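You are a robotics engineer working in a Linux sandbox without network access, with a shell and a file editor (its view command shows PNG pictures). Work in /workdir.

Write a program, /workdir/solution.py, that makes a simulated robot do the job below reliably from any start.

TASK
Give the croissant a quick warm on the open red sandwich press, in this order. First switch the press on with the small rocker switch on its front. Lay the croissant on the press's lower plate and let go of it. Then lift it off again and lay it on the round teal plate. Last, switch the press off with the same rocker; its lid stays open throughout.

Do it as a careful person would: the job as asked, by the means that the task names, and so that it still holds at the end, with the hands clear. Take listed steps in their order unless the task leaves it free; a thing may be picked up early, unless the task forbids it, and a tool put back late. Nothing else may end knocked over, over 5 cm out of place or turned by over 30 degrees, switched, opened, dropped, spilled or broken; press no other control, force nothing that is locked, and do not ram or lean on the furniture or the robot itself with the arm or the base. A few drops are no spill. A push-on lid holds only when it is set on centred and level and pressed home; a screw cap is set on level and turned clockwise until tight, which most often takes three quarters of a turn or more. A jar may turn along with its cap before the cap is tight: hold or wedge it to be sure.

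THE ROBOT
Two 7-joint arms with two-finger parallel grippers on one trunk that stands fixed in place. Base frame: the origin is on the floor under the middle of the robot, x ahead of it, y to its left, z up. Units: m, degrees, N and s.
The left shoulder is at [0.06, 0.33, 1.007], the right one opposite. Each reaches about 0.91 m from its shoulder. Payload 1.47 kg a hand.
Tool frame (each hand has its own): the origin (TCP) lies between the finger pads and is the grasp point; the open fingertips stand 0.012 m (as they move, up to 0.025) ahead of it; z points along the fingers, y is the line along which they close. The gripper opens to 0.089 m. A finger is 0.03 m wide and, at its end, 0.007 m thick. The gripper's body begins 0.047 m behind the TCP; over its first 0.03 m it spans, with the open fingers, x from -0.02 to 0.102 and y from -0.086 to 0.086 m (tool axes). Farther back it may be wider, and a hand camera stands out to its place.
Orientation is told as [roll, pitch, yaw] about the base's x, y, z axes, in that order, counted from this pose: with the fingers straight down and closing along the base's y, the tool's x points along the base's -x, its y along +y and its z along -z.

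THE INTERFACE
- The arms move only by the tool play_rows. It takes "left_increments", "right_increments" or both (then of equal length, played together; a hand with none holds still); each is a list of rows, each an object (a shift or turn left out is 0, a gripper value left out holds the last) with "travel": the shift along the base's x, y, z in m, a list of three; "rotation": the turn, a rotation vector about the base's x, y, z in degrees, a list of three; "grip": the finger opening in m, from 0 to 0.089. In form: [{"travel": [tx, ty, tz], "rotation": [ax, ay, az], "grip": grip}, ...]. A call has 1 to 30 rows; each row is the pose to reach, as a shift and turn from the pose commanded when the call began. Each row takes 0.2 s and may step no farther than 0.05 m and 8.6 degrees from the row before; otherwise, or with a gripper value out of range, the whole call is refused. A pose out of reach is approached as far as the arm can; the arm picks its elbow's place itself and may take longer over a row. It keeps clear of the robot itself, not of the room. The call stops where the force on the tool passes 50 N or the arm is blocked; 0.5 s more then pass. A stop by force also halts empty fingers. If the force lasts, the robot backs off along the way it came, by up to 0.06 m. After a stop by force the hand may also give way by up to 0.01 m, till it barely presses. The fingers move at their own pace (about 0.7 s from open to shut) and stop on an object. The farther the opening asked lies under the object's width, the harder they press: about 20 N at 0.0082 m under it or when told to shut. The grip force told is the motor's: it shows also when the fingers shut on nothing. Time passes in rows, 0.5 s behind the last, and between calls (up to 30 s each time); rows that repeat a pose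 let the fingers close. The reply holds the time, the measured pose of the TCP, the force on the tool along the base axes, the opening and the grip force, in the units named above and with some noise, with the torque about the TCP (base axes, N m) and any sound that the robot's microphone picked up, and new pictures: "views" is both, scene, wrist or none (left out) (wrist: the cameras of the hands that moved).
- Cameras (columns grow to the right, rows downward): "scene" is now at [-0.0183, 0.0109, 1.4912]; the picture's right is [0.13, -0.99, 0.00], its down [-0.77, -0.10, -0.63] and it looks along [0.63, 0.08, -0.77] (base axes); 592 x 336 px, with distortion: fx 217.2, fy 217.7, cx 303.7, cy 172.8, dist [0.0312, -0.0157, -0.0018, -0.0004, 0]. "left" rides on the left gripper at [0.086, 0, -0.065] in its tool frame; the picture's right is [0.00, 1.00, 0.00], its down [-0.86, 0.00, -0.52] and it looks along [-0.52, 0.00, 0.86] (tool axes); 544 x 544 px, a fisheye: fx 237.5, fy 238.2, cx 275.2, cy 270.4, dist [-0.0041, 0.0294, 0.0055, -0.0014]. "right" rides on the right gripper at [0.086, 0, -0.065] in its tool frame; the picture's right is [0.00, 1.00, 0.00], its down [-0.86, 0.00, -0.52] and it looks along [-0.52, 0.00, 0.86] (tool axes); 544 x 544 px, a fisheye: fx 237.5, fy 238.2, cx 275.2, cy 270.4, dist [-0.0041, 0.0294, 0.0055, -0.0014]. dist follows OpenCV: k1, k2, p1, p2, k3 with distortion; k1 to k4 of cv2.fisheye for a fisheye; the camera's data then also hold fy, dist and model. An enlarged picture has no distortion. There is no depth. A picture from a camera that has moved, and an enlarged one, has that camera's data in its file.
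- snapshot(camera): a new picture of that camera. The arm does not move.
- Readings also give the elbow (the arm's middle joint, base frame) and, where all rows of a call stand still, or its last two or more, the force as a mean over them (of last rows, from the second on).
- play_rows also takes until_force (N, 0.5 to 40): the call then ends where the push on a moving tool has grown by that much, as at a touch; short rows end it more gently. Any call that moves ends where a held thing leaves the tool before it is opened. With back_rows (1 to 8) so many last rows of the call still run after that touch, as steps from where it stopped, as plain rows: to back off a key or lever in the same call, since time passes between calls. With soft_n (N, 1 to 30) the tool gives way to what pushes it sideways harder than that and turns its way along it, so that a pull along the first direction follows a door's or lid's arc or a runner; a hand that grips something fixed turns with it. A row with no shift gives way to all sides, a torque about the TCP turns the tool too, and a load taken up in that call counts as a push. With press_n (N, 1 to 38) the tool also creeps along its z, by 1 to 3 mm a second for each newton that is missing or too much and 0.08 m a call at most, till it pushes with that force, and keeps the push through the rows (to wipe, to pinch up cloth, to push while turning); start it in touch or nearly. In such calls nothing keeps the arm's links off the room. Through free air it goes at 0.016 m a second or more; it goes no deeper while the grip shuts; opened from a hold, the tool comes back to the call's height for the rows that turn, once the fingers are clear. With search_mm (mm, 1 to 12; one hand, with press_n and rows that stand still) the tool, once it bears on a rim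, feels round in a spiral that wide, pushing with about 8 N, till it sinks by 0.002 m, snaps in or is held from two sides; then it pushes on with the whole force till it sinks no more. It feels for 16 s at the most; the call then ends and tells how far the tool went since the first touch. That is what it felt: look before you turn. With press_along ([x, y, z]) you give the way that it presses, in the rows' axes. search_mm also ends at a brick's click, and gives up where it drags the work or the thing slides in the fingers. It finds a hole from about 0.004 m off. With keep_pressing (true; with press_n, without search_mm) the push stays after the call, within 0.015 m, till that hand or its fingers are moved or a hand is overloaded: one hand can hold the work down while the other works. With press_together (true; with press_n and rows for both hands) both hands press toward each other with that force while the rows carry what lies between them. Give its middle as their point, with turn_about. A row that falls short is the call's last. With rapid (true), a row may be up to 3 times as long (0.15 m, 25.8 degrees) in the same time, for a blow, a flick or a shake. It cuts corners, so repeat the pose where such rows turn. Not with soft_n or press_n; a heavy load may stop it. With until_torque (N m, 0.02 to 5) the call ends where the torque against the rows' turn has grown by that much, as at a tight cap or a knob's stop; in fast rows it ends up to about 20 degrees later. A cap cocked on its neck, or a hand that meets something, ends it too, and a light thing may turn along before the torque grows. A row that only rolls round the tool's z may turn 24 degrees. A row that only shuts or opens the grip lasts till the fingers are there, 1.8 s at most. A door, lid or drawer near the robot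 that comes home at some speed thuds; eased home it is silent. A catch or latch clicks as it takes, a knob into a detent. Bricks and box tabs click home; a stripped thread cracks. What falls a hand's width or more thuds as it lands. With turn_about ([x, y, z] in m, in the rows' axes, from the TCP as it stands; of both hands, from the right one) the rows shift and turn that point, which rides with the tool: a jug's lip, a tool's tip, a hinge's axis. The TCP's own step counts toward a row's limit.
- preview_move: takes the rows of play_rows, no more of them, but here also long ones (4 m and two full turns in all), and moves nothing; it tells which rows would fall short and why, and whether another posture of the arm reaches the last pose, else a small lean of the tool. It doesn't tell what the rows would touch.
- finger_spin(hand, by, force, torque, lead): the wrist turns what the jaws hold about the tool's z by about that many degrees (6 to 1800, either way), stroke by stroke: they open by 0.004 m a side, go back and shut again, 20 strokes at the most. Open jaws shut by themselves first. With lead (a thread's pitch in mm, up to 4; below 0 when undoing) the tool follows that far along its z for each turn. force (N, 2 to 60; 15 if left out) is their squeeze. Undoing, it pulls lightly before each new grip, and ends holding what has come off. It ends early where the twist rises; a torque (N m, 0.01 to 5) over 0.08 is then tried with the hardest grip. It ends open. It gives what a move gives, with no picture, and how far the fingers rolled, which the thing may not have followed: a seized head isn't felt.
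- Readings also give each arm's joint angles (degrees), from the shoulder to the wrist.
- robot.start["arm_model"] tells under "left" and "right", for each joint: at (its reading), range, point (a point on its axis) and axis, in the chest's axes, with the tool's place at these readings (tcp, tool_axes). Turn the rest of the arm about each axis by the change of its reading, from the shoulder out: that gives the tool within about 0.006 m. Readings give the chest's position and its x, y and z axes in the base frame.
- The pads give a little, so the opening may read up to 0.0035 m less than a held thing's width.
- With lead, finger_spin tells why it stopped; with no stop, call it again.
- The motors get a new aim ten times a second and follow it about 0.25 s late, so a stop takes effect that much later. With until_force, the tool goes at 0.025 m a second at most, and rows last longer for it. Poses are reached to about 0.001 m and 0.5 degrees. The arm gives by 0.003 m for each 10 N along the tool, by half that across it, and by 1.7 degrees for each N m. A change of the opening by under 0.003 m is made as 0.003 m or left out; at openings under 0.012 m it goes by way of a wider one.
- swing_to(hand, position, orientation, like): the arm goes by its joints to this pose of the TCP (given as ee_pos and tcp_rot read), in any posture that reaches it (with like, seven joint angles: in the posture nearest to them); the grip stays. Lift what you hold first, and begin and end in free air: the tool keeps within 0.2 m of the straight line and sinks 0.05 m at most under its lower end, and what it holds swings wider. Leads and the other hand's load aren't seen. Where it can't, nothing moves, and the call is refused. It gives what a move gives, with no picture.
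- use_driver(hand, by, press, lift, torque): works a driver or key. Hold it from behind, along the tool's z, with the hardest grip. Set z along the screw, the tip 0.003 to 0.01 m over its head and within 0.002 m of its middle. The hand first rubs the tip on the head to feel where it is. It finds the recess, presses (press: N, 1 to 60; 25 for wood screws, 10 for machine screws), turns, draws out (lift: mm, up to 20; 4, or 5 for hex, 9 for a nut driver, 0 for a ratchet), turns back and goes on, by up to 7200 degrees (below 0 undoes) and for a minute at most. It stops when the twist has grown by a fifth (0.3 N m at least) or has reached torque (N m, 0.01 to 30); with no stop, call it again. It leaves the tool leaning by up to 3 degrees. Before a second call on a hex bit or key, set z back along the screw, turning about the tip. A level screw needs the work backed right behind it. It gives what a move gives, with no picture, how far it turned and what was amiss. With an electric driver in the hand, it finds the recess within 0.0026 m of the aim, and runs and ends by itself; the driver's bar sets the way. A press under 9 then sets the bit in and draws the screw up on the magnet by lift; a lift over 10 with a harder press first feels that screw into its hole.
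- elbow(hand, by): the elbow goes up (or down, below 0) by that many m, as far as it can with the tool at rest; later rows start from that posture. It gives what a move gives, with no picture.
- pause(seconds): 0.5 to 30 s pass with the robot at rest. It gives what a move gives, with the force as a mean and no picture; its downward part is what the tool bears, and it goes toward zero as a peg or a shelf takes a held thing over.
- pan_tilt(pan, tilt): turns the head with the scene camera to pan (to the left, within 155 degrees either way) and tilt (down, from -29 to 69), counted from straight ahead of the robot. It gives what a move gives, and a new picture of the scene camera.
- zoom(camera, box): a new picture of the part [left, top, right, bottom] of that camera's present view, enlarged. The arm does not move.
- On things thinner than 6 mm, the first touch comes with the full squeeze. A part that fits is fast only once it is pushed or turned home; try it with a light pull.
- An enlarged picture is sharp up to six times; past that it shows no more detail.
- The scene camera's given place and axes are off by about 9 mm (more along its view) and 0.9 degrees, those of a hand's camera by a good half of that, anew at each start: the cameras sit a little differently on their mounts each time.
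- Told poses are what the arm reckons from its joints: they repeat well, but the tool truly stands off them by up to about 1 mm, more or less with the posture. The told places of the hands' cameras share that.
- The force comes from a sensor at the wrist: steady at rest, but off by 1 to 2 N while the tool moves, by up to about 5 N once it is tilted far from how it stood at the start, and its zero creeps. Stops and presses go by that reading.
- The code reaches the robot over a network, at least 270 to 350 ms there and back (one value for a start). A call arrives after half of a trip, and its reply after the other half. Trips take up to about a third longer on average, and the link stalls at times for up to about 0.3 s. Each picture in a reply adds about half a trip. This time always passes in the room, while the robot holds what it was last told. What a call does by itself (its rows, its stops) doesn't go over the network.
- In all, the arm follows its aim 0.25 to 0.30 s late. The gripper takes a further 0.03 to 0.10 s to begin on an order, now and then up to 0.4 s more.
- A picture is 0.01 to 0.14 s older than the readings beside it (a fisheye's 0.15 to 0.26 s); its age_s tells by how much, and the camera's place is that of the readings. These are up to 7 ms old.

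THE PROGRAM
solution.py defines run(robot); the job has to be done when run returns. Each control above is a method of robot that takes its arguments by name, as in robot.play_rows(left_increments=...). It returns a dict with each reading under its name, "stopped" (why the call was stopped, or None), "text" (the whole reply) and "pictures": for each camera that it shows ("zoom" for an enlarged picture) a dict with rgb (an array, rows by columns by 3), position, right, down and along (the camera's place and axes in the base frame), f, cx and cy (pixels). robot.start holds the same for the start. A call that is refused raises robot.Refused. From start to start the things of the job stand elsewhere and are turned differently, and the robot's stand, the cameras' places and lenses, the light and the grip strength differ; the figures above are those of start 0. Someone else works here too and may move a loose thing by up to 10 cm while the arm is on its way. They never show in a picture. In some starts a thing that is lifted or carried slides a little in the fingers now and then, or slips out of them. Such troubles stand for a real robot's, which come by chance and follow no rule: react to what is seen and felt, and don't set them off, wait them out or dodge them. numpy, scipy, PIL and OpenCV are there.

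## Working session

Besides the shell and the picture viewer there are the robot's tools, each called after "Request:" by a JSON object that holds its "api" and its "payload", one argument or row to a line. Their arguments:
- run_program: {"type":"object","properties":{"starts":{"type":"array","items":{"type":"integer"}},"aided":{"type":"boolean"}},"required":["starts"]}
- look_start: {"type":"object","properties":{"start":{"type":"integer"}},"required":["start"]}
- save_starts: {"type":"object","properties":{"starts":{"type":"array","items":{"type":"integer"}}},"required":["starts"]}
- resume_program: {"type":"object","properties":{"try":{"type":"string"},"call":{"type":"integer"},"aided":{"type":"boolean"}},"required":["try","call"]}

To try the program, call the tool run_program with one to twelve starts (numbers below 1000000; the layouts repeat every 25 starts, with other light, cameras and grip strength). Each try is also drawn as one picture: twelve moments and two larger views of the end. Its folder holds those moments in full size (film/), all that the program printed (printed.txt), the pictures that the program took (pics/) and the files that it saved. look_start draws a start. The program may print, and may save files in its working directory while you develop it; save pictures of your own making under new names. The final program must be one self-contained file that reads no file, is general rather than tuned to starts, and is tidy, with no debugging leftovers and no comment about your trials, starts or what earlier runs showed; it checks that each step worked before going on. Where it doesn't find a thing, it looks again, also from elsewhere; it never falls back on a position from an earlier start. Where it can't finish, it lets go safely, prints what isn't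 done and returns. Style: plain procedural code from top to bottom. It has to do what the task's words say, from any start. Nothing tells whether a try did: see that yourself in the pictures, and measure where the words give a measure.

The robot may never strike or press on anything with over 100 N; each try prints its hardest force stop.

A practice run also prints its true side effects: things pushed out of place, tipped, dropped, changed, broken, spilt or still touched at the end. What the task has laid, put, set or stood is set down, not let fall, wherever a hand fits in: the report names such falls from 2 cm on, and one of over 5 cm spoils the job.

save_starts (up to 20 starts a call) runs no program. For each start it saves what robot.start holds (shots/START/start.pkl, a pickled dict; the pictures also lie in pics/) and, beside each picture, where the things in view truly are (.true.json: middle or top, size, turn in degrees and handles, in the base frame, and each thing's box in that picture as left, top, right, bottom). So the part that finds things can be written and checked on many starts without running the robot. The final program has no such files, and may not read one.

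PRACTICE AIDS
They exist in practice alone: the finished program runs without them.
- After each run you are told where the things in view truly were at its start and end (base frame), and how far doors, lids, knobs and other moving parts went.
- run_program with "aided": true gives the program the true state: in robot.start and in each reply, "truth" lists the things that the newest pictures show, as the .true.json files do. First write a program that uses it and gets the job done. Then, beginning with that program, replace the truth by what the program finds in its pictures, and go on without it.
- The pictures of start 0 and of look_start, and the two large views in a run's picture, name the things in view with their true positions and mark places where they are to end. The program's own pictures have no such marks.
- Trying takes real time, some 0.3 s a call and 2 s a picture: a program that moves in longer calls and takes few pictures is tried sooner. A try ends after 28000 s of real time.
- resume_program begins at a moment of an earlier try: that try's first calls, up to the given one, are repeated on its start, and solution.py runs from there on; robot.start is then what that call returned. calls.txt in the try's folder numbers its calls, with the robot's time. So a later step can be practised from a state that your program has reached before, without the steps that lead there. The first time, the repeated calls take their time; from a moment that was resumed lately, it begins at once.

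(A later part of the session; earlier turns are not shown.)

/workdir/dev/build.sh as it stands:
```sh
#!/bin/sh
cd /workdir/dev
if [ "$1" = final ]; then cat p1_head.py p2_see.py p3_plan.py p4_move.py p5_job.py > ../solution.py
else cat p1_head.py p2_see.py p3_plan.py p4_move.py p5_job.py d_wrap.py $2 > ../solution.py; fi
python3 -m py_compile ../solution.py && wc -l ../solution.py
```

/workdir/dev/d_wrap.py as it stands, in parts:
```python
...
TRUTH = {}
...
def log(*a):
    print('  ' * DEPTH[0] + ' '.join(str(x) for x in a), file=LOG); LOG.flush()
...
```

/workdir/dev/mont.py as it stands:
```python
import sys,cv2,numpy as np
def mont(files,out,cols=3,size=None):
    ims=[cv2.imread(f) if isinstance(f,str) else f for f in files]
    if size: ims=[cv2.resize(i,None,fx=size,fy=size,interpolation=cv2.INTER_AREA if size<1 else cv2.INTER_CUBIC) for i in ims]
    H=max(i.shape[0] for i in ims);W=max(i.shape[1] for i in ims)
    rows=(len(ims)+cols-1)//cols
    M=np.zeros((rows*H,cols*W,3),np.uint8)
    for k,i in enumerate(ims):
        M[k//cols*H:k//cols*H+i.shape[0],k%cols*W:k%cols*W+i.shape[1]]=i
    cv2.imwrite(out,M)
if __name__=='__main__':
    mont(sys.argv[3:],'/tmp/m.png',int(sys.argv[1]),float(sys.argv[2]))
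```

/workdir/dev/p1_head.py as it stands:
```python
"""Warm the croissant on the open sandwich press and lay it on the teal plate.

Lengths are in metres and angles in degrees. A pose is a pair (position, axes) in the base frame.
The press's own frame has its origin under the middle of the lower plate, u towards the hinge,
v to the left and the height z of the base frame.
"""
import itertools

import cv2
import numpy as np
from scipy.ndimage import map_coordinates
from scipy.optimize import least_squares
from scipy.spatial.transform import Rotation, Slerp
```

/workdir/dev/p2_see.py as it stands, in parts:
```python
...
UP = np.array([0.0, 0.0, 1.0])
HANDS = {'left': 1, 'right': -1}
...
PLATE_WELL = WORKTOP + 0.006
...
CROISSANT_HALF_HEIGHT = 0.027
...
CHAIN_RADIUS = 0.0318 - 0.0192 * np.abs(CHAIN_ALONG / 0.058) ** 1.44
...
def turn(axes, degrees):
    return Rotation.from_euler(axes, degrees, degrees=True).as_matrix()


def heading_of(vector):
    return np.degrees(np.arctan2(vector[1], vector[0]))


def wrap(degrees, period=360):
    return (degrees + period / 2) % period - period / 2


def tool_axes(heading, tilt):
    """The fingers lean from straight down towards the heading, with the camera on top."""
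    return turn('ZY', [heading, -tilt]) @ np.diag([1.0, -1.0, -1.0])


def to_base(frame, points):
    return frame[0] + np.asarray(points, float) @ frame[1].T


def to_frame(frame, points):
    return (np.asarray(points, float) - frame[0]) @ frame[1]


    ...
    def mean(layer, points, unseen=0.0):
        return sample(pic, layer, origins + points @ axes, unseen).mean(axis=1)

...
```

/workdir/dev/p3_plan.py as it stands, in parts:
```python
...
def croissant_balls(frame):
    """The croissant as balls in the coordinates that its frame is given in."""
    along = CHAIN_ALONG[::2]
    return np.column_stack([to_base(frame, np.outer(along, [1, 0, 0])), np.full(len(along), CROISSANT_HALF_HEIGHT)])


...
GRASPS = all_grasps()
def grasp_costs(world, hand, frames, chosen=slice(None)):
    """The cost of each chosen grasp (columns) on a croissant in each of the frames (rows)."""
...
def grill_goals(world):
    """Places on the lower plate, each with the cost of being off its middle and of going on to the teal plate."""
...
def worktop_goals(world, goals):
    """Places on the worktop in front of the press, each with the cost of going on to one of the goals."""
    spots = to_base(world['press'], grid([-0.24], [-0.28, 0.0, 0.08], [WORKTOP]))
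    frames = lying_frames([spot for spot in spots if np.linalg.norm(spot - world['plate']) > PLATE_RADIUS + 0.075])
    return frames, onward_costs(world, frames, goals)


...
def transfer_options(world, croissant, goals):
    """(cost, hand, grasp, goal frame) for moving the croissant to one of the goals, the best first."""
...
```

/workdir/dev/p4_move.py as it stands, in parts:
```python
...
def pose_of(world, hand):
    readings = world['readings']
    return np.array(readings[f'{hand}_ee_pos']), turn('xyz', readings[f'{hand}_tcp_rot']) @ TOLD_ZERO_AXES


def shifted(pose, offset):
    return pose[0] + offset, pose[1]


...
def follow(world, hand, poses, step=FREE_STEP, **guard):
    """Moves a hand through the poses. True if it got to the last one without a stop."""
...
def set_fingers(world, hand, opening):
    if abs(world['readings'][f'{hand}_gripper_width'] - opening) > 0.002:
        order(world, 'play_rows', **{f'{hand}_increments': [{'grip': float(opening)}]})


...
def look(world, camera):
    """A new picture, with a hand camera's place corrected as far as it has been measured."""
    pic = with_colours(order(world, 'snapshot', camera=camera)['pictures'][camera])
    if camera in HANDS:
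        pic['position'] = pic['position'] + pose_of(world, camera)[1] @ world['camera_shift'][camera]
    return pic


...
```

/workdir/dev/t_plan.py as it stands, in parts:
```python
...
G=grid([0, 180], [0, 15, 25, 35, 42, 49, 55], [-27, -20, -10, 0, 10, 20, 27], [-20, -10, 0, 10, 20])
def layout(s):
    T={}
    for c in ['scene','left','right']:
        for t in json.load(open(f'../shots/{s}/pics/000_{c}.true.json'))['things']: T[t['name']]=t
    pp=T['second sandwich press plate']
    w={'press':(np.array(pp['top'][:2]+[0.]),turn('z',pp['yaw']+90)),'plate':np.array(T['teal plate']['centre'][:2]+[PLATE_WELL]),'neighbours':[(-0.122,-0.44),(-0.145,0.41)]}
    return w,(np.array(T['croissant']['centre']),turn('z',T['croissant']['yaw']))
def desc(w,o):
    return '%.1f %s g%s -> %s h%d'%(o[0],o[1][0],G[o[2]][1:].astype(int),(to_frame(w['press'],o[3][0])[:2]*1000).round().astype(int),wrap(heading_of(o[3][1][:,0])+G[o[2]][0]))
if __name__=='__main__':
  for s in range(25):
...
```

```bash
cd /workdir/dev && cat > t_err.py <<'E'
import glob,re,sys,numpy as np,json
rows={}
for d in sorted(sum([glob.glob(f'/workdir/runs/{a}*') for a in sys.argv[1:]],[])):
    for l in open(d+'/log.txt'):
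        m=re.search(r'(find_croissant|track_croissant|find_plate|find_press) .*fit:([-\d.e]+).*ERR (\[[^\]]*\])( [-\d.]+)?',l)
        if m: rows.setdefault(m[1],[]).append((d.split('/')[-1],float(m[2]),np.array(json.loads(m[3])),float(m[4] or 0)))
        m=re.search(r'(find_croissant|track_croissant|find_plate|find_press|find_rocker) None',l)
        if m: rows.setdefault(m[1]+' None',[]).append(d.split('/')[-1])
        m=re.search(r'camera_shift \{shift:(\[[^\]]*\]) fit:([\d.]+)',l)
        if m: rows.setdefault('shift',[]).append(json.loads(m[1])+[float(m[2])])
for k,v in rows.items():
    if 'None' in k: print(k,len(v)); continue
    if k=='shift':
        v=np.array(v); big=np.linalg.norm(v[:,:3],axis=1)>0.002; print('shift',v[big].mean(0).round(4),v[big].std(0).round(4),'minfit',v[:,3].min()); continue
    e=np.array([np.linalg.norm(x[2]) for x in v]); print(k,len(v),'pct',np.percentile(e,[50,90,99,100]).round(1),'mean',np.mean([x[2] for x in v],0).round(1),'minfit',min(x[1] for x in v))
    for x in sorted(v,key=lambda x:-np.linalg.norm(x[2]))[:6]: print('    ',x)
E
python3 t_err.py 018 019
```

```text
find_press 198 pct [ 3.4 18.2 31.8 35.9] mean [-0.9  0.9] minfit 0.82459855
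     ('018_start10', 0.89919597, array([-16.7,  31.8]), 0.0)
     ('018_start2', 0.9304365, array([35.1,  2. ]), 0.0)
     ('019_start22', 0.98206556, array([-28.8,  13.2]), 0.0)
     ('019_start21', 0.99304605, array([  4.7, -28. ]), 0.0)
     ('018_start9', 0.8813026, array([11.5, 25.9]), 0.0)
     ('019_start20', 0.97828996, array([-26.4,   4.1]), 0.0)
find_plate 291 pct [ 4.6 13.9 28.  42.2] mean [-0.7 -1.3] minfit 0.3056
     ('018_start2', 1.0, array([37.2, 19.9]), 0.0)
     ('018_start6', 1.0, array([28. ,  6.2]), 0.0)
     ('019_start22', 1.0, array([-25.3,  12.1]), 0.0)
     ('018_start7', 1.0, array([-27.9,  -2.8]), 0.0)
     ('018_start9', 0.8056, array([ 9.8, 24.5]), 0.0)
     ('019_start20', 1.0, array([-24.8,  -7.4]), 0.0)
find_croissant None 44
find_croissant 298 pct [  3.6  18.5 131.4 400.1] mean [-0.   3.3 -1.2] minfit 0.6281
     ('019_start22', 0.7386, array([-2.450e+02, -3.163e+02,  1.000e-01]), -10.1)
     ('018_start2', 0.6281, array([-49.7, 137.2,  58. ]), -37.5)
     ('018_start9', 0.9107, array([ 26.8, 112.6, -62.7]), -32.4)
     ('018_start9', 0.9766, array([ 28.9, 112.3, -61.7]), -32.1)
     ('018_start7', 0.9274, array([ 19.9,  47.6, -30.2]), -7.3)
     ('018_start7', 0.9282, array([ 19.2,  46.1, -29.3]), -7.2)
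shift [-8.00e-04  9.00e-04  2.10e-03  9.23e-01] [0.0039 0.0032 0.0048 0.0375] minfit 0.8042393
find_plate None 75
track_croissant 137 pct [1.7 2.9 3.5 3.8] mean [ 1.  -0.2  0.2] minfit 0.704
     ('019_start18', 0.7784, array([ 3.6, -1. ,  0.6]), -0.4)
     ('018_start16', 0.8273, array([ 2.6, -2.3,  0.5]), 1.5)
     ('019_start20', 0.827, array([ 1.7, -2.9, -0.3]), 0.6)
     ('019_start20', 0.843, array([ 3.2, -0.6,  0.6]), 1.3)
     ('019_start20', 0.9931, array([ 3.2, -0.6,  0.5]), 1.6)
     ('018_start2', 0.8524, array([ 2.9, -0.6,  0.8]), -0.3)
```

```bash
cd /workdir/dev && cat t_view.py; python3 - <<'E'
import glob,re,json,numpy as np
for d in sorted(glob.glob('/workdir/runs/01[89]*')):
    L=open(d+'/log.txt').read().split('\n'); pic=''; ctx=''
    for l in L:
        if 'picture' in l: pic=l.strip()
        m=re.match(r'\s*(survey|inspect_press|reach_round|find_again|push_rocker|carry_to)',l)
        if m: ctx=m[1]
        m=re.search(r'find_croissant .*fit:([-\d.e]+).*ERR (\[[^\]]*\])( [-\d.]+)?',l)
        if m and np.linalg.norm(json.loads(m[2]))>25: print(d[-11:],pic,ctx,l.strip()[15:140])
E
```

```text
exec(open('p1_head.py').read()+open('p2_see.py').read())
import pickle,sys
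from mont import mont
D={d['n']:d for d in pickle.load(open(f'../runs/{sys.argv[1]}/data.pkl','rb'))}
ims=[]
for n in map(int,sys.argv[2:]):
    d=D[n]; pic=with_colours(d['pic'])
    im=pic['rgb'][:,:,::-1].copy()
    for o in outlines(pic,'crust',60): im[o[:,1],o[:,0]]=(0,255,0)
    for o in outlines(pic,'teal',80): im[o[:,1],o[:,0]]=(255,0,255)
    cv2.putText(im,str(n),(5,25),0,0.9,(0,255,255),2)
    ims.append(im); print(n,d['truth'].get('croissant'))
mont(ims,'/tmp/m.png',3)
018_start10 #21 picture right push_rocker {frame:<[0.593, -0.5441, 0.9107] [166, -8, 0]> fit:0.8186 cost:0.2937} ERR [-8.0, -20.1, -16.3] -15.1
/018_start2 #5 picture scene survey {frame:<[0.5453, -0.2768, 0.985] [152, 0, 0]> fit:0.6281 cost:0.4205} ERR [-49.7, 137.2, 58.0] -37.5
/018_start7 #83 picture right inspect_press {frame:<[0.7702, 0.2741, 0.9037] [4, -5, 0]> fit:0.9282 cost:0.1823} ERR [19.2, 46.1, -29.3] -7.2
/018_start7 #96 picture right inspect_press {frame:<[0.7709, 0.2756, 0.9028] [4, -6, 0]> fit:0.9274 cost:0.1772} ERR [19.9, 47.6, -30.2] -7.3
/018_start9 #80 picture right inspect_press {frame:<[0.6889, 0.3483, 0.8713] [-171, 25, 0]> fit:0.9766 cost:0.2377} ERR [28.9, 112.3, -61.7] -32.1
/018_start9 #93 picture right inspect_press {frame:<[0.6868, 0.3486, 0.8703] [9, -25, 0]> fit:0.9107 cost:0.2822} ERR [26.8, 112.6, -62.7] -32.4
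019_start13 #80 picture right inspect_press {frame:<[0.599, 0.3197, 0.908] [178, -1, 0]> fit:0.73 cost:0.3775} ERR [2.0, 43.7, -25.0] 8.5
019_start13 #93 picture right inspect_press {frame:<[0.5987, 0.3229, 0.9059] [-3, 0, 0]> fit:0.7806 cost:0.3546} ERR [1.7, 46.9, -27.1] 7.6
019_start15 #97 picture right inspect_press {frame:<[0.7137, 0.3129, 0.9118] [-8, -5, 0]> fit:0.9333 cost:0.1723} ERR [8.7, 32.9, -21.2] -8.2
019_start18 #8 picture left inspect_press {frame:<[0.5649, -0.2995, 0.9073] [165, 7, 0]> fit:0.7387 cost:0.4007} ERR [-4.1, -23.5, -19.7] 10.4
019_start19 #5 picture scene survey {frame:<[0.929, -0.307, 0.927] [164, 0, 0]> fit:0.9273 cost:0.1188} ERR [-2.0, 30.0, -0.0] 4.2
019_start19 #77 picture right inspect_press {frame:<[0.7801, 0.2734, 0.9048] [170, 8, 0]> fit:0.9128 cost:0.211} ERR [15.1, 39.4, -28.2] -10.3
019_start19 #90 picture right inspect_press {frame:<[0.7783, 0.2696, 0.9059] [-10, -8, 0]> fit:0.9253 cost:0.2034} ERR [13.3, 35.6, -27.1] -10.5
019_start20 #5 picture scene survey {frame:<[0.6167, -0.3997, 0.927] [120, 0, 0]> fit:1 cost:0.06216} ERR [2.7, -28.7, -0.0] -1.5
019_start21 #5 picture scene survey {frame:<[0.8348, -0.2779, 0.927] [46, 0, 0]> fit:0.8941 cost:0.2354} ERR [-20.2, 26.1, -0.0] 6.8
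019_start21 #5 picture scene survey {frame:<[0.8556, -0.333, 0.927] [-144, 0, 0]> fit:1 cost:0.1127} ERR [0.6, -29.0, -0.0] -2.6
019_start22 #5 picture scene survey {frame:<[0.5803, -0.1043, 0.927] [-73, 0, 0]> fit:0.8816 cost:0.2241} ERR [-26.7, 19.7, -0.0] -2.2
019_start22 #21 picture right push_rocker {frame:<[0.362, -0.4403, 0.9271] [99, 1, 0]> fit:0.7386 cost:0.7008} ERR [-245.0, -316.3, 0.1] -10.1
019_start23 #5 picture scene survey {frame:<[0.6095, -0.5277, 0.927] [-88, 0, 0]> fit:1 cost:0.1135} ERR [-22.5, 22.3, -0.0] 1.5
019_start23 #106 picture right inspect_press {frame:<[0.7452, 0.2664, 0.907] [170, 9, 0]> fit:0.8939 cost:0.2059} ERR [12.2, 42.4, -26.0] -11.2
019_start23 #119 picture right inspect_press {frame:<[0.745, 0.2655, 0.9072] [-10, -9, 0]> fit:0.9218 cost:0.188} ERR [12.0, 41.5, -25.8] -11.3
```

```bash
cd /workdir/dev && python3 t_view.py 019_start22 21 >/dev/null && cp /tmp/m.png /tmp/a.png && python3 t_view.py 018_start9 80 >/dev/null && cp /tmp/m.png /tmp/b.png && python3 t_view.py 018_start10 21 > /dev/null && python3 -c "
import cv2,numpy as np
I=[cv2.imread(f'/tmp/{n}.png') for n in 'abm']
I=[i[:544,:544] for i in I]
cv2.imwrite('/tmp/m.png',np.hstack(I))"; sed -n '/push_rocker/,/=> push_rocker/p' /workdir/runs/019_start22/log.txt | head -16 | cut -c1-170
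```

```text
  push_rocker  right 15 [-0.131, -0.1092, 0.921] 12
    #18 t33.0 play_rows right n1 <[0.5765, -0.0887, 1.0396] [0, -40, 180]> F [-0.1, -0.2, -0.1] w 0.0 22.9 J [-21, -5, 48, 123, -32, 28, 54] C[31, -35, -113] y109 t0 foot
      #20 t35.2 play_rows right n4 <[0.665, -0.1092, 1.0062] [-1, -15, 180]> F [0.1, -0.4, -0.5] w 0.0 22.8 J [-12, 29, 45, 84, -31, 64, 39] C[-58, -16, -79] y109 t0 foot
    go_to True  
    #21 picture right
    find_plate None  
    find_croissant {frame:<[0.362, -0.4403, 0.9271] [99, 1, 0]> fit:0.7386 cost:0.7008} ERR [-245.0, -316.3, 0.1] -10.1 
    #22 t43.2 play_rows right n28 <[0.6644, -0.1094, 0.9517] [-1, -15, 180]> F [0.0, -0.1, -0.2] w 0.0 22.7 J [-12, 31, 43, 90, -33, 56, 41] C[-57, -15, -25] y109 t0 foot
    #23 t45.1 play_rows right n5 <[0.6653, -0.1089, 0.9415] [0, -15, -180]> F [0.2, -0.2, 0.1] w 0.0 22.8 J [-12, 31, 42, 92, -33, 54, 41] C[-58, -15, -14] y109 t0 foot0.
    #24 t50.7 play_rows right n26 <[0.6697, -0.1087, 0.9406] [-1, -15, 180]> F [0.0, -0.1, -0.3] w 0.0 22.9 J [-10, 32, 41, 89, -34, 56, 41] C[-62, -16, -14] y109 t0 foot
    #25 t51.8 play_rows right n1 <[0.6653, -0.1102, 0.9413] [-1, -15, -180]> F [0.1, -0.1, -0.3] w 0.0 22.9 J [-12, 31, 42, 91, -33, 54, 42] C[-58, -15, -14] y109 t0 foot
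    #26 t54.1 play_rows right n7 <[0.6644, -0.109, 1.0069] [-1, -15, 180]> F [0.1, 0.0, -0.2] w 0.0 22.8 J [-11, 29, 43, 84, -29, 63, 38] C[-57, -16, -80] y109 t0 foot0.9
  => push_rocker None  
  push_rocker  right 25 [-0.131, -0.1097, 0.935] 12
    #78 t161.1 play_rows right n1 <[0.5776, -0.0892, 1.0399] [-1, -40, -180]> F [-0.4, -0.1, -0.6] w 0.0 22.3 J [-22, -5, 49, 123, -32, 28, 53]  
      #80 t163.3 play_rows right n4 <[0.6621, -0.11, 1.0158] [-1, -25, 180]> F [-0.1, -0.4, -0.7] w 0.0 22.8 J [-17, 22, 47, 96, -35, 50, 44]  
```

View /tmp/m.png

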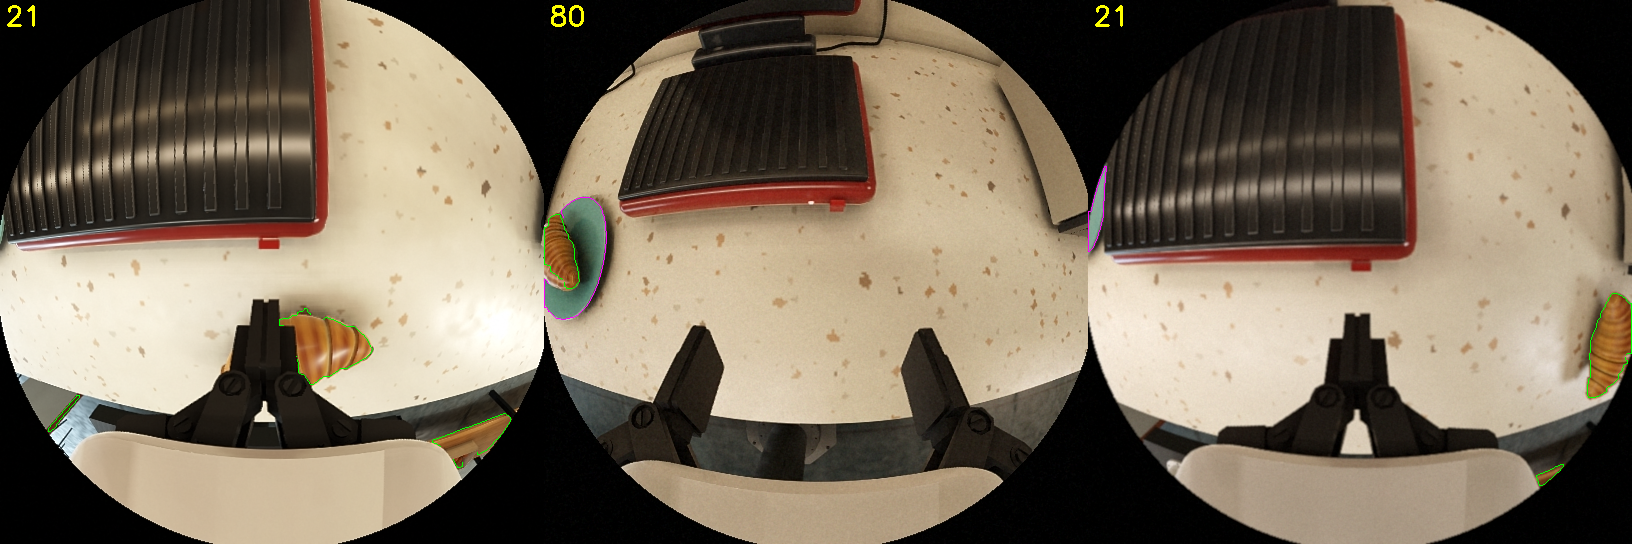

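```bash
cd /workdir/dev && cat > t_map.py <<'E'
exec(open('t_plan.py').read().split("if __name__")[0])
import sys
rng=np.random.default_rng(0)
def free(w,c,m=0.0):
    b=croissant_balls(c); b[:,3]=CHAIN_RADIUS[::2]; p=to_frame(w['press'],b[:,:3])
    for lo,hi in [([-0.118,-0.148],[0.3,0.148]),([-0.122,-2],[1,-0.44]),([0.21,-2],[1,2])]:
        g=np.linalg.norm(np.maximum(np.maximum(np.array(lo)-p[:,:2],p[:,:2]-hi),0),axis=1)
        if (g<b[:,3]+m).any(): return False
    return p[:,0].min()>-0.35
tot=bad=hard=0
for s in range(25):
    w,c=layout(s); gg=grill_goals(w); wg=None; out=[]
    n=0
    while n<int(sys.argv[1]):
        a=rng.uniform(0,2*np.pi); r=rng.uniform(0.05,0.1); c2=(c[0]+[r*np.cos(a),r*np.sin(a),0],c[1])
        if not free(w,c2,0.01): continue
        n+=1; tot+=1
        o=transfer_options(w,c2,gg)
        if not o:
            wg=wg or worktop_goals(w,gg); o=transfer_options(w,c2,wg)
            tag='W' if o else 'NONE'; bad+=not o
            out.append(f"{tag}{(to_frame(w['press'],c2[0])[:2]*1000).astype(int)}")
        elif abs(G[o[0][2]][3])>=20: hard+=1
    o=transfer_options(w,c,gg)
    print(s,(to_frame(w['press'],c[0])[:2]*1000).astype(int),int(wrap(heading_of(c[1][:,0]),180)),desc(w,o[0]) if o else None,*out)
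print(tot,'none',bad,'skew20',hard)
E
time python3 t_map.py 12
```

```text
0 [-251 -267] -62 0.4 l g[42  0  0] -> [-5  0] h-20
1 [ -23 -368] 19 4.0 r g[ 15 -27   0] -> [-25 -30] h60 NONE[  38 -395]
2 [-223 -364] 10 0.7 r g[42  0  0] -> [-25   0] h-10
3 [-212 -224] 58 0.6 r g[42  0  0] -> [-5  0] h30
4 [  26 -213] 1 0.9 r g[35 10  0] -> [-25   0] h-10
5 [-181 -329] 79 1.5 l g[15 10 10] -> [-5  0] h-10
6 [ -79 -364] 15 3.5 r g[  0 -27   0] -> [-40   0] h120 NONE[ -31 -392]
7 [-174 -340] -5 0.6 r g[42  0  0] -> [-25   0] h-10
8 [-177 -464] 76 3.8 r g[ 49 -10 -10] -> [-5  0] h30
9 [-210 -289] -37 0.4 r g[42  0  0] -> [-5  0] h10
10 [-217 -424] 1 0.9 r g[42  0  0] -> [-25  30] h-10
11 [-291 -214] 67 1.0 r g[35  0  0] -> [-25   0] h0
12 [-268 -453] 64 1.1 r g[42  0  0] -> [-5  0] h30
13 [  26 -322] -82 2.9 r g[49 10 20] -> [-5  0] h-20 NONE[  88 -270] NONE[ 108 -336] NONE[  89 -348]
14 [-185 -343] -25 0.6 r g[42  0  0] -> [-25   0] h-10
15 [-219 -334] 2 0.5 r g[42  0  0] -> [-25   0] h0
16 [-212 -215] -68 0.5 l g[42  0  0] -> [-25  30] h-30
17 [-228 -139] 74 2.4 r g[49 10  0] -> [-25  60] h-10
18 [-250 -276] -25 0.4 l g[42  0  0] -> [-5  0] h-20
19 [  62 -287] -20 1.8 r g[55 10  0] -> [-25  30] h-10 NONE[ 110 -327] NONE[ 124 -231] NONE[ 121 -284] NONE[ 114 -238] NONE[ 116 -218]
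20 [-204 -371] -59 0.8 r g[42  0  0] -> [-25   0] h0
21 [ -14 -254] 39 1.1 r g[ 49 -10   0] -> [ -5 -30] h20
22 [-211 -124] -71 0.5 l g[42  0  0] -> [-5 30] h-30
23 [-186 -500] -90 3.8 r g[49 10 20] -> [-5  0] h-30 NONE[-168 -553] NONE[-168 -570] NONE[-163 -551]
24 [-146 -264] -73 0.9 r g[42  0  0] -> [-25   0] h10
300 none 13 skew20 7
real	0m29.735s
user	0m28.757s
sys	0m1.096s
```

```bash
cd /workdir/dev && grep -n "=> switch_press" -B4 /workdir/runs/019_start13/log.txt | head -8 | cut -c1-150; cat > x4.py <<'E'

def _run(robot):
    R=robot.r
    world = {'robot': robot, 'readings': robot.start, 'camera_shift': {hand: np.zeros(3) for hand in HANDS},
             'press': (np.array([0.819,0,0]),np.eye(3)), 'rocker': None, 'plate': np.array([0.593,0.28,PLATE_WELL]), 'croissant': None, 'neighbours': [(-0.122,-0.44),(-0.145,0.41)], 'views': []}
    hand='right'
    def c():
        look(world,hand); t=TRUTH['croissant']; log('croissant',t['centre'],t['yaw'],t['tilt']); return np.array(t['centre']),turn('z',t['yaw'])
    for force,beyond,opening,way in ((2.5,0.008,0,[-0.08,0,0]),(3.5,0.0,0,[-0.06,0,0]),(2.5,0.0,0.035,[-0.06,0,0]),(2.5,0.0,0.0,[0,0.06,0]),(3.5,0.0,0.0,[0,-0.06,0]),(2.5,0.0,0.035,[0,0.06,0])):
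        set_fingers(world,hand,opening)
        world['croissant']=c()
        axes=tool_axes(0,35); way=np.array(way)
        top=world['croissant'][0]+CROISSANT_HALF_HEIGHT*UP-beyond*way/np.linalg.norm(way)
        P=(top-axes@[-0.015,0,0.025],axes)
        follow(world,hand,[shifted(P,0.03*UP)])
        follow(world,hand,[shifted(P,-0.02*UP)],0.001,until_force=force)
        log('depth',pose_of(world,hand)[0][2]-P[0][2])
        follow(world,hand,[shifted(pose_of(world,hand),way)],0.004)
        follow(world,hand,[shifted(pose_of(world,hand),0.06*UP)],0.01)
    c()
E
./build.sh dev x4.py; grep -n "" /workdir/runs/019_start13/calls.txt | sed -n 28,34p | cut -c1-150
```

```text
76-    find_plate {middle:[0.5892, 0.2784, 0.906] fit:0.5833} ERR [-3.8, -1.6] 
77-    find_croissant {frame:<[0.8395, -0.3141, 0.9269] [-80, 0, 0]> fit:0.9647 cost:0.1322} ERR [-5.5, 7.9, -0.1] 2.1 
78-  => inspect_press pic  
79-  lamp_glow 0.439767  
80:=> switch_press True  (1.7s)
--
215-    find_plate {middle:[0.5883, 0.2788, 0.906] fit:0.5139} ERR [-4.7, -1.2] 
216-    find_croissant {frame:<[0.5987, 0.3229, 0.9059] [-3, 0, 0]> fit:0.7806 cost:0.3546} ERR [1.7, 46.9, -27.1] 7.6 
1122 ../solution.py
28:28 53.6 s preview_move
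29:29 55.4 s play_rows
30:30 55.7 s snapshot
31:31 57.0 s preview_move
32:32 57.3 s preview_move
33:33 60.9 s play_rows
34:34 61.2 s snapshot
```

Request:
{"api": "resume_program", "payload": {
  "try": "019_start13",
  "call": 30,
  "aided": true
}}

```text
start 13: the program ran to its end; ended at 171 s after 41 calls; force stops 0; side effects: none; picture: runs/020_start13/film.png
truly, at the start (base frame, m): sandwich press switch middle [0.699, -0.11, 0.928], turned to -7.0 degrees (shut -7.0, open 7.0); croissant middle [0.845, -0.322, 0.927], turned -82.0 degrees; second sandwich press plate top [0.819, 0.0, 0.958], turned -90.0 degrees; teal plate middle [0.593, 0.28, 0.908], turned 101.0 degrees
truly, at the end (base frame, m): sandwich press switch middle [0.699, -0.11, 0.927], turned to 7.0 degrees (shut -7.0, open 7.0); croissant middle [0.845, -0.316, 0.927], turned -80.0 degrees; second sandwich press plate top [0.819, 0.0, 0.958], turned -90.0 degrees; teal plate middle [0.593, 0.28, 0.908], turned 101.0 degrees; sandwich press plug middle [1.087, -0.2, 1.06], turned -90.0 degrees; sandwich press cord middle [1.04, -0.135, 0.928]; sandwich press middle [0.836, 0.0, 0.934], turned -90.0 degrees; sandwich press plate middle [0.999, 0.0, 1.106], turned to 100.0 degrees (shut 0.0, open 100.0); mini oven door middle [0.697, -0.611, 1.043], turned to -0.0 degrees (shut 0.0, open 88.0); toaster browning dial middle [0.671, 0.47, 0.938], turned to 100.0 degrees (shut 0.0, open 250.0)
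truly, parts that move: sandwich press switch turns from -7 (shut) to 7 (open) degrees: -7 at the start, -7 to 7 on the way, 7 at the end; toaster browning dial turns from 0 (shut) to 250 (open) degrees: 100 at the start, 100 to 100 on the way, 100 at the end; toaster cancel button slides from 0 (shut) to 2 (open) mm: -0 at the start, -0 to -0 on the way, -0 at the end; mini oven door turns from 0 (shut) to 88 (open) degrees: -0 at the start, -0 to -0 on the way, -0 at the end; toaster lever slides from 0 (shut) to 76 (open) mm: -0 at the start, -0 to -0 on the way, -0 at the end; sandwich press plate turns from 0 (shut) to 100 (open) degrees: 100 at the start, 100 to 100 on the way, 100 at the end; utensil drawer slides from 0 (shut) to 420 (open) mm: 0 at the start, 0 to 0 on the way, 0 at the end
```

```bash
cd /workdir/dev && grep -v picture /workdir/runs/020_start13/log.txt | sed -E 's/J \[[^]]*\] //; s/play_rows right//' | cut -c1-150
```

```text
#1 t57.7  n1 <[0.5746, -0.0862, 1.0397] [0, -40, -180]> F [0.0, -0.6, 0.0] w 0.0 22.0  
croissant [0.845, -0.322, 0.927] -82.0 0
#3 t62.1  n15 <[0.851, -0.3218, 1.0124] [0, -35, 180]> F [-0.1, -0.7, 0.0] w 0.0 22.7 C[-6, 0, -85] y-82 t0 foot0.9 
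#4 t68.6  n28 <[0.8508, -0.3224, 0.9856] [0, -35, 180]> F [0.0, -0.4, 0.0] w 0.0 21.7 C[-6, 0, -59] y-82 t0 foot0.9 
#5 t70.8  n22 <[0.8511, -0.3211, 0.9805] [0, -35, 180]> F [0.1, -0.8, 0.4] w 0.0 22.1 C[-6, -1, -53] y-82 t0 foot0.9 STOP stopped in row 7 (right hand
depth -0.002582447652490494
#6 t75.9  n21 <[0.7713, -0.3212, 0.9811] [0, -35, 180]> F [0.1, -0.7, 0.0] w 0.0 22.6 C[74, -1, -54] y-82 t0 foot0.9 
#7 t78.1  n7 <[0.7708, -0.3221, 1.0409] [0, -35, 180]> F [0.0, -0.4, 0.0] w 0.0 21.8  
croissant [0.845, -0.322, 0.927] -82.0 0
#9 t80.2  n4 <[0.8429, -0.3213, 1.014] [0, -35, 180]> F [0.0, -0.6, 0.4] w 0.0 21.8 C[2, -1, -87] y-82 t0 foot0.9 
#10 t86.7  n28 <[0.8431, -0.322, 0.9852] [0, -35, 180]> F [0.0, -0.5, 0.2] w 0.0 22.4 C[2, 0, -58] y-82 t0 foot0.9 
#11 t89.2  n23 <[0.8432, -0.322, 0.9807] [0, -35, 180]> F [0.0, -0.6, 0.4] w 0.0 22.1 C[2, 0, -54] y-82 t0 foot0.9 STOP stopped in row 8 (right hand):
depth -0.002382447652490516
#12 t93.3  n16 <[0.7831, -0.3224, 0.9817] [0, -35, 180]> F [0.2, -0.5, 0.0] w 0.0 22.5 C[62, 0, -55] y-82 t0 foot0.9 
#13 t95.6  n7 <[0.7828, -0.3217, 1.0412] [0, -35, 180]> F [0.1, -0.5, -0.1] w 0.0 21.7  
#14 t97.0  n1 <[0.7827, -0.3218, 1.0407] [0, -35, 180]> F [0.0, -0.5, 0.0] w 0.0348 0.1 C[62, 0, -114] y-82 t0 foot0.9 
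croissant [0.845, -0.322, 0.927] -82.0 0
#16 t99.1  n3 <[0.8436, -0.3213, 1.0136] [0, -35, -180]> F [0.0, -0.6, 0.0] w 0.0348 0.1 C[1, -1, -87] y-82 t0 foot0.9 
#17 t105.5  n28 <[0.8428, -0.3222, 0.9854] [0, -35, 180]> F [0.1, -0.6, 0.1] w 0.0348 0.1 C[2, 0, -58] y-82 t0 foot0.9 
#18 t108.5  n23 <[0.8431, -0.3221, 0.979] [0, -35, -180]> F [0.0, -0.5, 0.3] w 0.0348 0.1 C[2, -1, -52] y-82 t0 foot0.9 STOP stopped in row 11 (right 
depth -0.004082447652490551
#19 t112.5  n16 <[0.7829, -0.3222, 0.979] [0, -35, 180]> F [0.0, -0.6, -0.1] w 0.0348 0.0 C[62, 0, -52] y-83 t0 foot0.9 
#20 t114.8  n7 <[0.7829, -0.3213, 1.0399] [0, -35, -180]> F [-0.1, -0.6, -0.1] w 0.0348 0.0 C[62, -1, -113] y-83 t0 foot0.9 
#21 t116.2  n1 <[0.7828, -0.3214, 1.0389] [0, -35, -180]> F [-0.1, -0.5, -0.1] w 0.0 22.7 C[62, -1, -112] y-83 t0 foot0.9 
croissant [0.845, -0.323, 0.927] -83.0 0
#23 t118.3  n3 <[0.843, -0.3233, 1.0128] [0, -35, 180]> F [-0.2, -0.4, -0.3] w 0.0 22.3 C[2, 0, -86] y-83 t0 foot0.9 
#24 t124.8  n28 <[0.8429, -0.323, 0.9853] [0, -35, 180]> F [-0.1, -0.5, 0.1] w 0.0 22.6 C[2, 0, -58] y-83 t0 foot0.9 
#25 t127.2  n22 <[0.8431, -0.3235, 0.9807] [0, -35, 180]> F [-0.3, -0.6, 0.0] w 0.0 23.3 C[2, 0, -54] y-83 t0 foot0.9 STOP stopped in row 8 (right han
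depth -0.002382447652490516
#26 t131.2  n16 <[0.8431, -0.2632, 0.981] [0, -35, 180]> F [-0.3, -0.6, 0.1] w 0.0 22.3 C[1, -46, -54] y-83 t0 foot0.9 
#27 t133.4  n7 <[0.8429, -0.2632, 1.0403] [0, -35, -180]> F [0.0, -0.5, -0.3] w 0.0 22.6 C[1, -46, -113] y-83 t0 foot0.9 
croissant [0.844, -0.309, 0.927] -83.0 0
#29 t135.5  n3 <[0.8421, -0.3091, 1.0139] [0, -35, 180]> F [-0.3, -0.6, 0.2] w 0.0 22.7 C[2, 0, -87] y-83 t0 foot0.9 
#30 t141.9  n28 <[0.8423, -0.3091, 0.9858] [0, -35, 180]> F [-0.2, -0.4, 0.0] w 0.0 22.6 C[2, 0, -59] y-83 t0 foot0.9 
#31 t144.8  n23 <[0.8411, -0.3084, 0.9799] [0, -35, 180]> F [-0.2, -0.3, 0.7] w 0.0 22.8 C[3, -1, -54] y-83 t0 foot0.899 STOP stopped in row 10 (right
depth -0.0031824476524905387
#32 t148.8  n16 <[0.8411, -0.3692, 0.9801] [0, -35, 180]> F [-0.2, -0.3, 0.0] w 0.0 23.0 C[4, 33, -53] y-80 t1 foot0.899 
#33 t151.0  n7 <[0.8414, -0.369, 1.0403] [0, -35, 180]> F [-0.2, -0.4, 0.0] w 0.0 23.2 C[2, 33, -113] y-80 t0 foot0.9 
#34 t152.5  n1 <[0.8422, -0.3608, 1.0376] [0, -35, -180]> F [1.4, 6.1, -1.8] w 0.0336 0.0 C[2, 25, -111] y-80 t0 foot0.9 
croissant [0.844, -0.336, 0.927] -80.0 0
#36 t154.3  n2 <[0.841, -0.344, 1.0155] [0, -35, 180]> F [-0.4, -0.2, -0.1] w 0.0348 0.2 C[3, 8, -89] y-80 t0 foot0.9 
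#37 t160.8  n28 <[0.8414, -0.3405, 0.9879] [0, -35, 180]> F [-0.3, -0.5, 0.1] w 0.0348 0.0 C[3, 5, -61] y-80 t0 foot0.9 
#38 t164.1  n26 <[0.8421, -0.3368, 0.9796] [0, -35, 180]> F [-0.4, -0.4, 0.4] w 0.0348 0.1 C[2, 1, -53] y-80 t0 foot0.9 STOP stopped in row 12 (right 
depth -0.0034824476524905057
#39 t168.1  n16 <[0.8418, -0.278, 0.9797] [0, -35, -180]> F [-0.1, -0.5, 0.7] w 0.0348 0.4 C[2, -34, -52] y-80 t9 foot0.89 
#40 t170.5  n7 <[0.8422, -0.2777, 1.0396] [0, -35, -180]> F [-0.2, -0.6, 0.0] w 0.0348 0.1 C[3, -38, -113] y-80 t0 foot0.9 
croissant [0.845, -0.316, 0.927] -80.0 0
```

```bash
cd /workdir/dev && python3 - <<'E'
p=open('x4.py').read()
p=p.replace("((2.5,0.008,0,[-0.08,0,0]),(3.5,0.0,0,[-0.06,0,0]),(2.5,0.0,0.035,[-0.06,0,0]),(2.5,0.0,0.0,[0,0.06,0]),(3.5,0.0,0.0,[0,-0.06,0]),(2.5,0.0,0.035,[0,0.06,0]))",
 "((0.002,0.008,0,[-0.06,0,0]),(0.003,0.008,0,[-0.06,0,0]),(0.003,0.0,0,[-0.06,0,0]),(0.003,0.0,0.0,[0,0.06,0]),(0.003,0.0,0.035,[-0.06,0,0]),(0.003,0.0,0.035,[0,-0.05,0]))")
p=p.replace("0.001,until_force=force)","0.0015,until_force=2)\n        follow(world,hand,[shifted(pose_of(world,hand),-force*UP)],0.001)")
p=p.replace("follow(world,hand,[shifted(pose_of(world,hand),way)],0.004)","for _ in range(2): follow(world,hand,[shifted(pose_of(world,hand),way/2)],0.004)")
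open('x4.py','w').write(p)
E
./build.sh dev x4.py
```

```text
1123 ../solution.py
```

Request:
{"api": "resume_program", "payload": {
  "try": "019_start13",
  "call": 30,
  "aided": true
}}

```text
start 13: the program ran to its end; ended at 164 s after 45 calls; force stops 0; side effects: none; picture: runs/021_start13/film.png
truly, at the start (base frame, m): sandwich press switch middle [0.699, -0.11, 0.928], turned to -7.0 degrees (shut -7.0, open 7.0); croissant middle [0.845, -0.322, 0.927], turned -82.0 degrees; second sandwich press plate top [0.819, 0.0, 0.958], turned -90.0 degrees; teal plate middle [0.593, 0.28, 0.908], turned 101.0 degrees
truly, at the end (base frame, m): sandwich press switch middle [0.699, -0.11, 0.927], turned to 7.0 degrees (shut -7.0, open 7.0); croissant middle [0.844, -0.356, 0.929], turned -85.0 degrees; second sandwich press plate top [0.819, 0.0, 0.958], turned -90.0 degrees; teal plate middle [0.593, 0.28, 0.908], turned 101.0 degrees; sandwich press plug middle [1.087, -0.2, 1.06], turned -90.0 degrees; mini oven door middle [0.697, -0.611, 1.043], turned to -0.0 degrees (shut 0.0, open 88.0); sandwich press cord middle [1.04, -0.135, 0.928]; sandwich press middle [0.836, 0.0, 0.934], turned -90.0 degrees; sandwich press plate middle [0.999, 0.0, 1.106], turned to 100.0 degrees (shut 0.0, open 100.0); toaster browning dial middle [0.671, 0.47, 0.938], turned to 100.0 degrees (shut 0.0, open 250.0)
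truly, parts that move: sandwich press switch turns from -7 (shut) to 7 (open) degrees: -7 at the start, -7 to 7 on the way, 7 at the end; toaster browning dial turns from 0 (shut) to 250 (open) degrees: 100 at the start, 100 to 100 on the way, 100 at the end; sandwich press plate turns from 0 (shut) to 100 (open) degrees: 100 at the start, 100 to 100 on the way, 100 at the end; mini oven door turns from 0 (shut) to 88 (open) degrees: -0 at the start, -0 to -0 on the way, -0 at the end; utensil drawer slides from 0 (shut) to 420 (open) mm: 0 at the start, 0 to 0 on the way, 0 at the end
```

```bash
cd /workdir/dev && grep -v "picture\| n2[0-9] \| n7 " /workdir/runs/021_start13/log.txt | sed -E 's/J \[[^]]*\] //; s/play_rows right//; s/ \[0, -35, -?180\]//' | cut -c1-120
```

```text
#1 t57.7  n1 <[0.5745, -0.0861, 1.0401] [0, -40, -180]> F [-0.1, -0.5, -0.1] w 0.0 22.5  
croissant [0.845, -0.322, 0.927] -82.0 0
#3 t62.8  n15 <[0.8507, -0.3221, 1.0133]> F [-0.1, -0.6, -0.1] w 0.0 22.7 C[-6, 0, -86] y-82 t0 foot0.9 
#5 t70.0  n3 <[0.8511, -0.3219, 0.9798]> F [-0.5, -1.2, 2.7] w 0.0 21.9 C[-6, 0, -54] y-82 t0 foot0.899 
depth -0.0032824476524905277
#6 t72.5  n8 <[0.8204, -0.3218, 0.9786]> F [-0.2, -1.0, 1.0] w 0.0 21.9 C[13, -1, -51] y-83 t25 foot0.889 
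#7 t75.7  n8 <[0.7913, -0.322, 0.9776]> F [-0.4, -0.4, 0.2] w 0.0 22.1 C[40, -2, -49] y-83 t30 foot0.889 
croissant [0.831, -0.324, 0.929] -83.0 30
#10 t79.9  n3 <[0.8375, -0.3238, 1.0153]> F [0.1, -0.2, 0.5] w 0.0 22.3 C[-7, 0, -86] y-83 t30 foot0.889 
#12 t86.9  n4 <[0.8364, -0.3244, 0.984]> F [0.7, -0.7, 2.5] w 0.0 22.2 C[-5, 0, -56] y-83 t30 foot0.888 
depth -0.001082447652490548
#13 t89.5  n8 <[0.8067, -0.3241, 0.9805]> F [-0.4, -0.6, 0.0] w 0.0 21.9 C[31, 3, -51] y-85 t19 foot0.893 
#14 t92.0  n8 <[0.777, -0.3241, 0.9828]> F [0.0, -0.6, 0.1] w 0.0 22.5 C[67, 3, -54] y-85 t31 foot0.889 
croissant [0.844, -0.321, 0.929] -85.0 31
#17 t97.0  n3 <[0.8413, -0.3215, 1.0151]> F [-0.1, -0.4, 0.0] w 0.0 22.4 C[3, 0, -86] y-85 t31 foot0.889 
#19 t104.0  n4 <[0.8413, -0.321, 0.9843] [0, -35, -179]> F [-0.5, -0.7, 2.6] w 0.0 21.9 C[3, 0, -55] y-85 t31 foot0.888 
depth -0.000782447652490581
#20 t107.3  n8 <[0.8119, -0.3207, 0.9825] [0, -35, -179]> F [0.1, -0.5, 0.0] w 0.0 22.4 C[17, -1, -55] y-85 t0 foot0.9 
#21 t109.7  n8 <[0.7824, -0.3198, 0.9824] [0, -35, -179]> F [0.0, -0.5, -0.2] w 0.0 22.2 C[47, -2, -55] y-85 t0 foot0.9 
croissant [0.829, -0.322, 0.927] -85.0 0
#24 t114.0  n3 <[0.8272, -0.3214, 1.0133]> F [-0.2, -0.4, 0.1] w 0.0 22.1 C[2, -1, -86] y-85 t0 foot0.9 
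#26 t121.4  n4 <[0.8274, -0.3217, 0.9795]> F [0.3, -0.8, 1.2] w 0.0 22.3 C[2, 0, -53] y-85 t0 foot0.899 
depth -0.0035824476524904947
#27 t123.8  n8 <[0.8269, -0.2918, 0.9781]> F [-0.4, -0.5, 1.0] w 0.0 21.9 C[2, -14, -51] y-85 t8 foot0.89 
#28 t126.3  n8 <[0.8265, -0.262, 0.9778]> F [0.0, -0.6, -0.1] w 0.0 21.6 C[0, -46, -51] y-86 t0 foot0.9 
#30 t130.0  n1 <[0.8269, -0.262, 1.0383]> F [-0.1, -0.4, -0.3] w 0.0348 0.1 C[0, -46, -111] y-86 t0 foot0.9 
croissant [0.827, -0.308, 0.927] -86.0 0
#32 t131.9  n3 <[0.8246, -0.3079, 1.0129]> F [-0.1, -0.1, 0.3] w 0.0348 0.1 C[2, 0, -86] y-86 t0 foot0.9 
#34 t139.6  n4 <[0.8248, -0.3082, 0.9774]> F [-0.1, 0.2, 2.1] w 0.0353 0.4 C[2, -1, -51] y-86 t0 foot0.899 
depth -0.0056824476524904854
#35 t142.2  n8 <[0.7954, -0.3086, 0.9762]> F [-0.1, -0.6, -0.3] w 0.0348 0.1 C[50, 1, -46] y-86 t33 foot0.889 
#36 t144.6  n8 <[0.765, -0.3081, 0.9761]> F [-0.2, -0.2, -0.1] w 0.0348 0.0 C[78, 1, -47] y-86 t31 foot0.889 
croissant [0.843, -0.308, 0.929] -86.0 31
#39 t149.1  n4 <[0.8412, -0.3075, 1.0148]> F [-0.2, -0.5, -0.1] w 0.0348 0.0 C[2, -1, -86] y-86 t31 foot0.889 
#41 t156.5  n4 <[0.8409, -0.3082, 0.983]> F [-0.7, -0.1, 2.6] w 0.0353 0.4 C[2, -1, -54] y-86 t31 foot0.888 
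depth -0.002082447652490549
croissant [0.844, -0.356, 0.929] -85.0 31
```

```bash
cd /workdir/dev && cat > t_gap.py <<'E'
exec(open('t_plan.py').read().split("if __name__")[0])
def scan(w,name,frames):
    out=[]
    for key,c in frames:
        costs=np.min([grasp_costs(w,h,[c])[0]+GRASPS['cost'] for h in HANDS],axis=0)
        out.append(f"{key}:{'-' if not np.isfinite(costs.min()) else G[costs.argmin()][1:].astype(int).tolist()}".replace(' ',''))
    print(name,*out)
if __name__=='__main__':
  for s in (22,19):
    w,c=layout(s); print(to_frame(w['press'],w['plate']))
    for hd in (0,20):
      for u in (-0.06,0.0,0.05):
        scan(w,f'left h{hd} u{u}',[(int(v*1000),(to_base(w['press'],[u,v,0.927+0.006]),turn('z',hd))) for v in (0.18,0.19,0.2,0.21,0.22)])
      scan(w,f'right h{hd}',[(int(v*1000),(to_base(w['press'],[-0.03,-v,0.927]),turn('z',hd))) for v in (0.18,0.19,0.2,0.21,0.22)])
    scan(w,'front',[(int(u*1000),(to_base(w['press'],[-u,-0.05,0.927]),turn('z',90))) for u in (0.15,0.16,0.17,0.18,0.19)])
E
python3 t_gap.py; python3 - <<'E'
import json
for t in json.load(open('/workdir/shots/22/pics/000_scene.true.json'))['things']:
    if 'press' in t['name'] or 'plate' in t['name']: print({k:v for k,v in t.items() if k!='box'})
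E
```

```text
[-0.03   0.294  0.906]
left h0 u-0.06 180:- 190:- 200:- 210:[15,-10,0] 220:[15,0,0]
left h0 u0.0 180:- 190:- 200:- 210:[49,-10,-10] 220:[25,0,0]
left h0 u0.05 180:- 190:- 200:- 210:[49,-10,-10] 220:[42,0,-10]
right h0 180:- 190:- 200:[49,20,20] 210:[42,10,10] 220:[25,10,0]
left h20 u-0.06 180:- 190:- 200:- 210:[15,-10,0] 220:[15,0,0]
left h20 u0.0 180:- 190:- 200:- 210:[42,-10,20] 220:[49,-10,0]
left h20 u0.05 180:- 190:- 200:- 210:[42,-10,20] 220:[49,-10,0]
right h20 180:- 190:- 200:[55,10,10] 210:[42,10,0] 220:[25,0,0]
front 150:- 160:- 170:[0,20,0] 180:[0,10,0] 190:[25,0,0]
[-0.103  0.292  0.906]
left h0 u-0.06 180:- 190:- 200:- 210:[49,-10,-10] 220:[25,0,0]
left h0 u0.0 180:- 190:- 200:- 210:[35,-10,0] 220:[42,-10,0]
left h0 u0.05 180:- 190:- 200:- 210:[55,-20,0] 220:[55,-10,0]
right h0 180:- 190:- 200:[49,20,20] 210:[42,10,10] 220:[35,10,0]
left h20 u-0.06 180:- 190:- 200:- 210:[15,-10,0] 220:[49,-10,0]
left h20 u0.0 180:- 190:- 200:- 210:[35,-10,-20] 220:[49,-10,0]
left h20 u0.05 180:- 190:- 200:- 210:[49,-27,0] 220:[55,-10,-10]
right h20 180:- 190:- 200:[55,10,10] 210:[42,10,0] 220:[35,0,0]
front 150:- 160:- 170:[0,-20,0] 180:[0,-10,0] 190:[15,0,0]
{'name': 'sandwich press switch', 'centre': [0.699, -0.11, 0.928], 'handles': [[0.697, -0.11, 0.921]], 'moves': 'turns', 'axis': [0.0, -1.0, 0.0], 'pivot': [0.701, -0.11, 0.928], 'now': -7.0, 'shut_open': [-7.0, 7.0]}
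{'name': 'second sandwich press plate', 'top': [0.819, 0.0, 0.958], 'size': [0.25, 0.179], 'yaw': -90.0}
{'name': 'teal plate', 'centre': [0.789, 0.294, 0.908], 'size': [0.19, 0.19, 0.016], 'yaw': -7.0, 'tilt': 0, 'foot_top_z': [0.9, 0.916]}
```

```bash
cd /workdir/runs/010_start22 && sed -n '/#75 /,$p' log.txt | cut -c1-190 | head -24; ls film | tr '\n' ' '
```

```text
      #75 t144.3 play_rows left n20 <[0.7924, 0.2925, 0.9611] [20, -42, 180]> F [-0.4, -0.6, -0.1] w 0.0563 0.0 J [45, 42, -49, 92, 24, 21, 16] 
    => carry_to None  
    set_down  left 157
    => set_down False  
    let_go  left 157
      #76 t145.9 play_rows left n1 <[0.7925, 0.2924, 0.9613] [20, -42, 180]> F [-0.5, -0.7, 0.0] w 0.0884 0.0 J [45, 42, -49, 92, 24, 21, 16] 
      #77 t148.6 play_rows left n9 <[0.7751, 0.2859, 1.0235] [21, -42, 180]> F [-0.6, -0.5, -0.4] w 0.0884 0.0 J [51, 36, -55, 93, 19, 27, 18] 
    => let_go None  
    find_again  left
      #78 picture left
      find_plate {middle:[0.7842, 0.2932, 0.906] fit:0.8333} ERR [-1.8, -0.8] 
      find_croissant {frame:<[0.8633, 0.1812, 0.9273] [-163, 0, 0]> fit:0.7914 cost:0.4679} ERR [-2.7, -3.8, -3.7] 3.7 
    => find_again True  
  => transfer False  
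  transfer  plate_goals
    choose_transfer  ([36..<[0.7842, 0.2932, 0.933] [-10, 0, 0]>],arr)
    => choose_transfer None  
    choose_transfer  ([108..<[0.5797, 0.0801, 0.927] [-10, 0, 0]>],arr)
    => choose_transfer None  
    survey 
        #80 t155.8 play_rows left n26 <[0.3791, 0.4199, 1.2198] [-5, -45, -179]> F [-0.3, -0.4, 0.1] w 0.0884 0.1 J [134, 55, -173, 134, 39, 70, -49] 
      go_to True  
      #81 t160.9 swing_to left n0 <[0.3797, 0.4197, 1.2196] [-5, -45, 180]> F [0.0, -0.4, -0.2] w 0.0884 0.0 J [-8, -57, -11, 136, 8, 58, -24] 
      #82 picture left
00_0s.png 01_16s.png 02_33s.png 03_55s.png 04_79s.png 05_99s.png 06_121s.png 07_149s.png 08_167s.png 09_177s.png 10_194s.png 11_223s.png 
```

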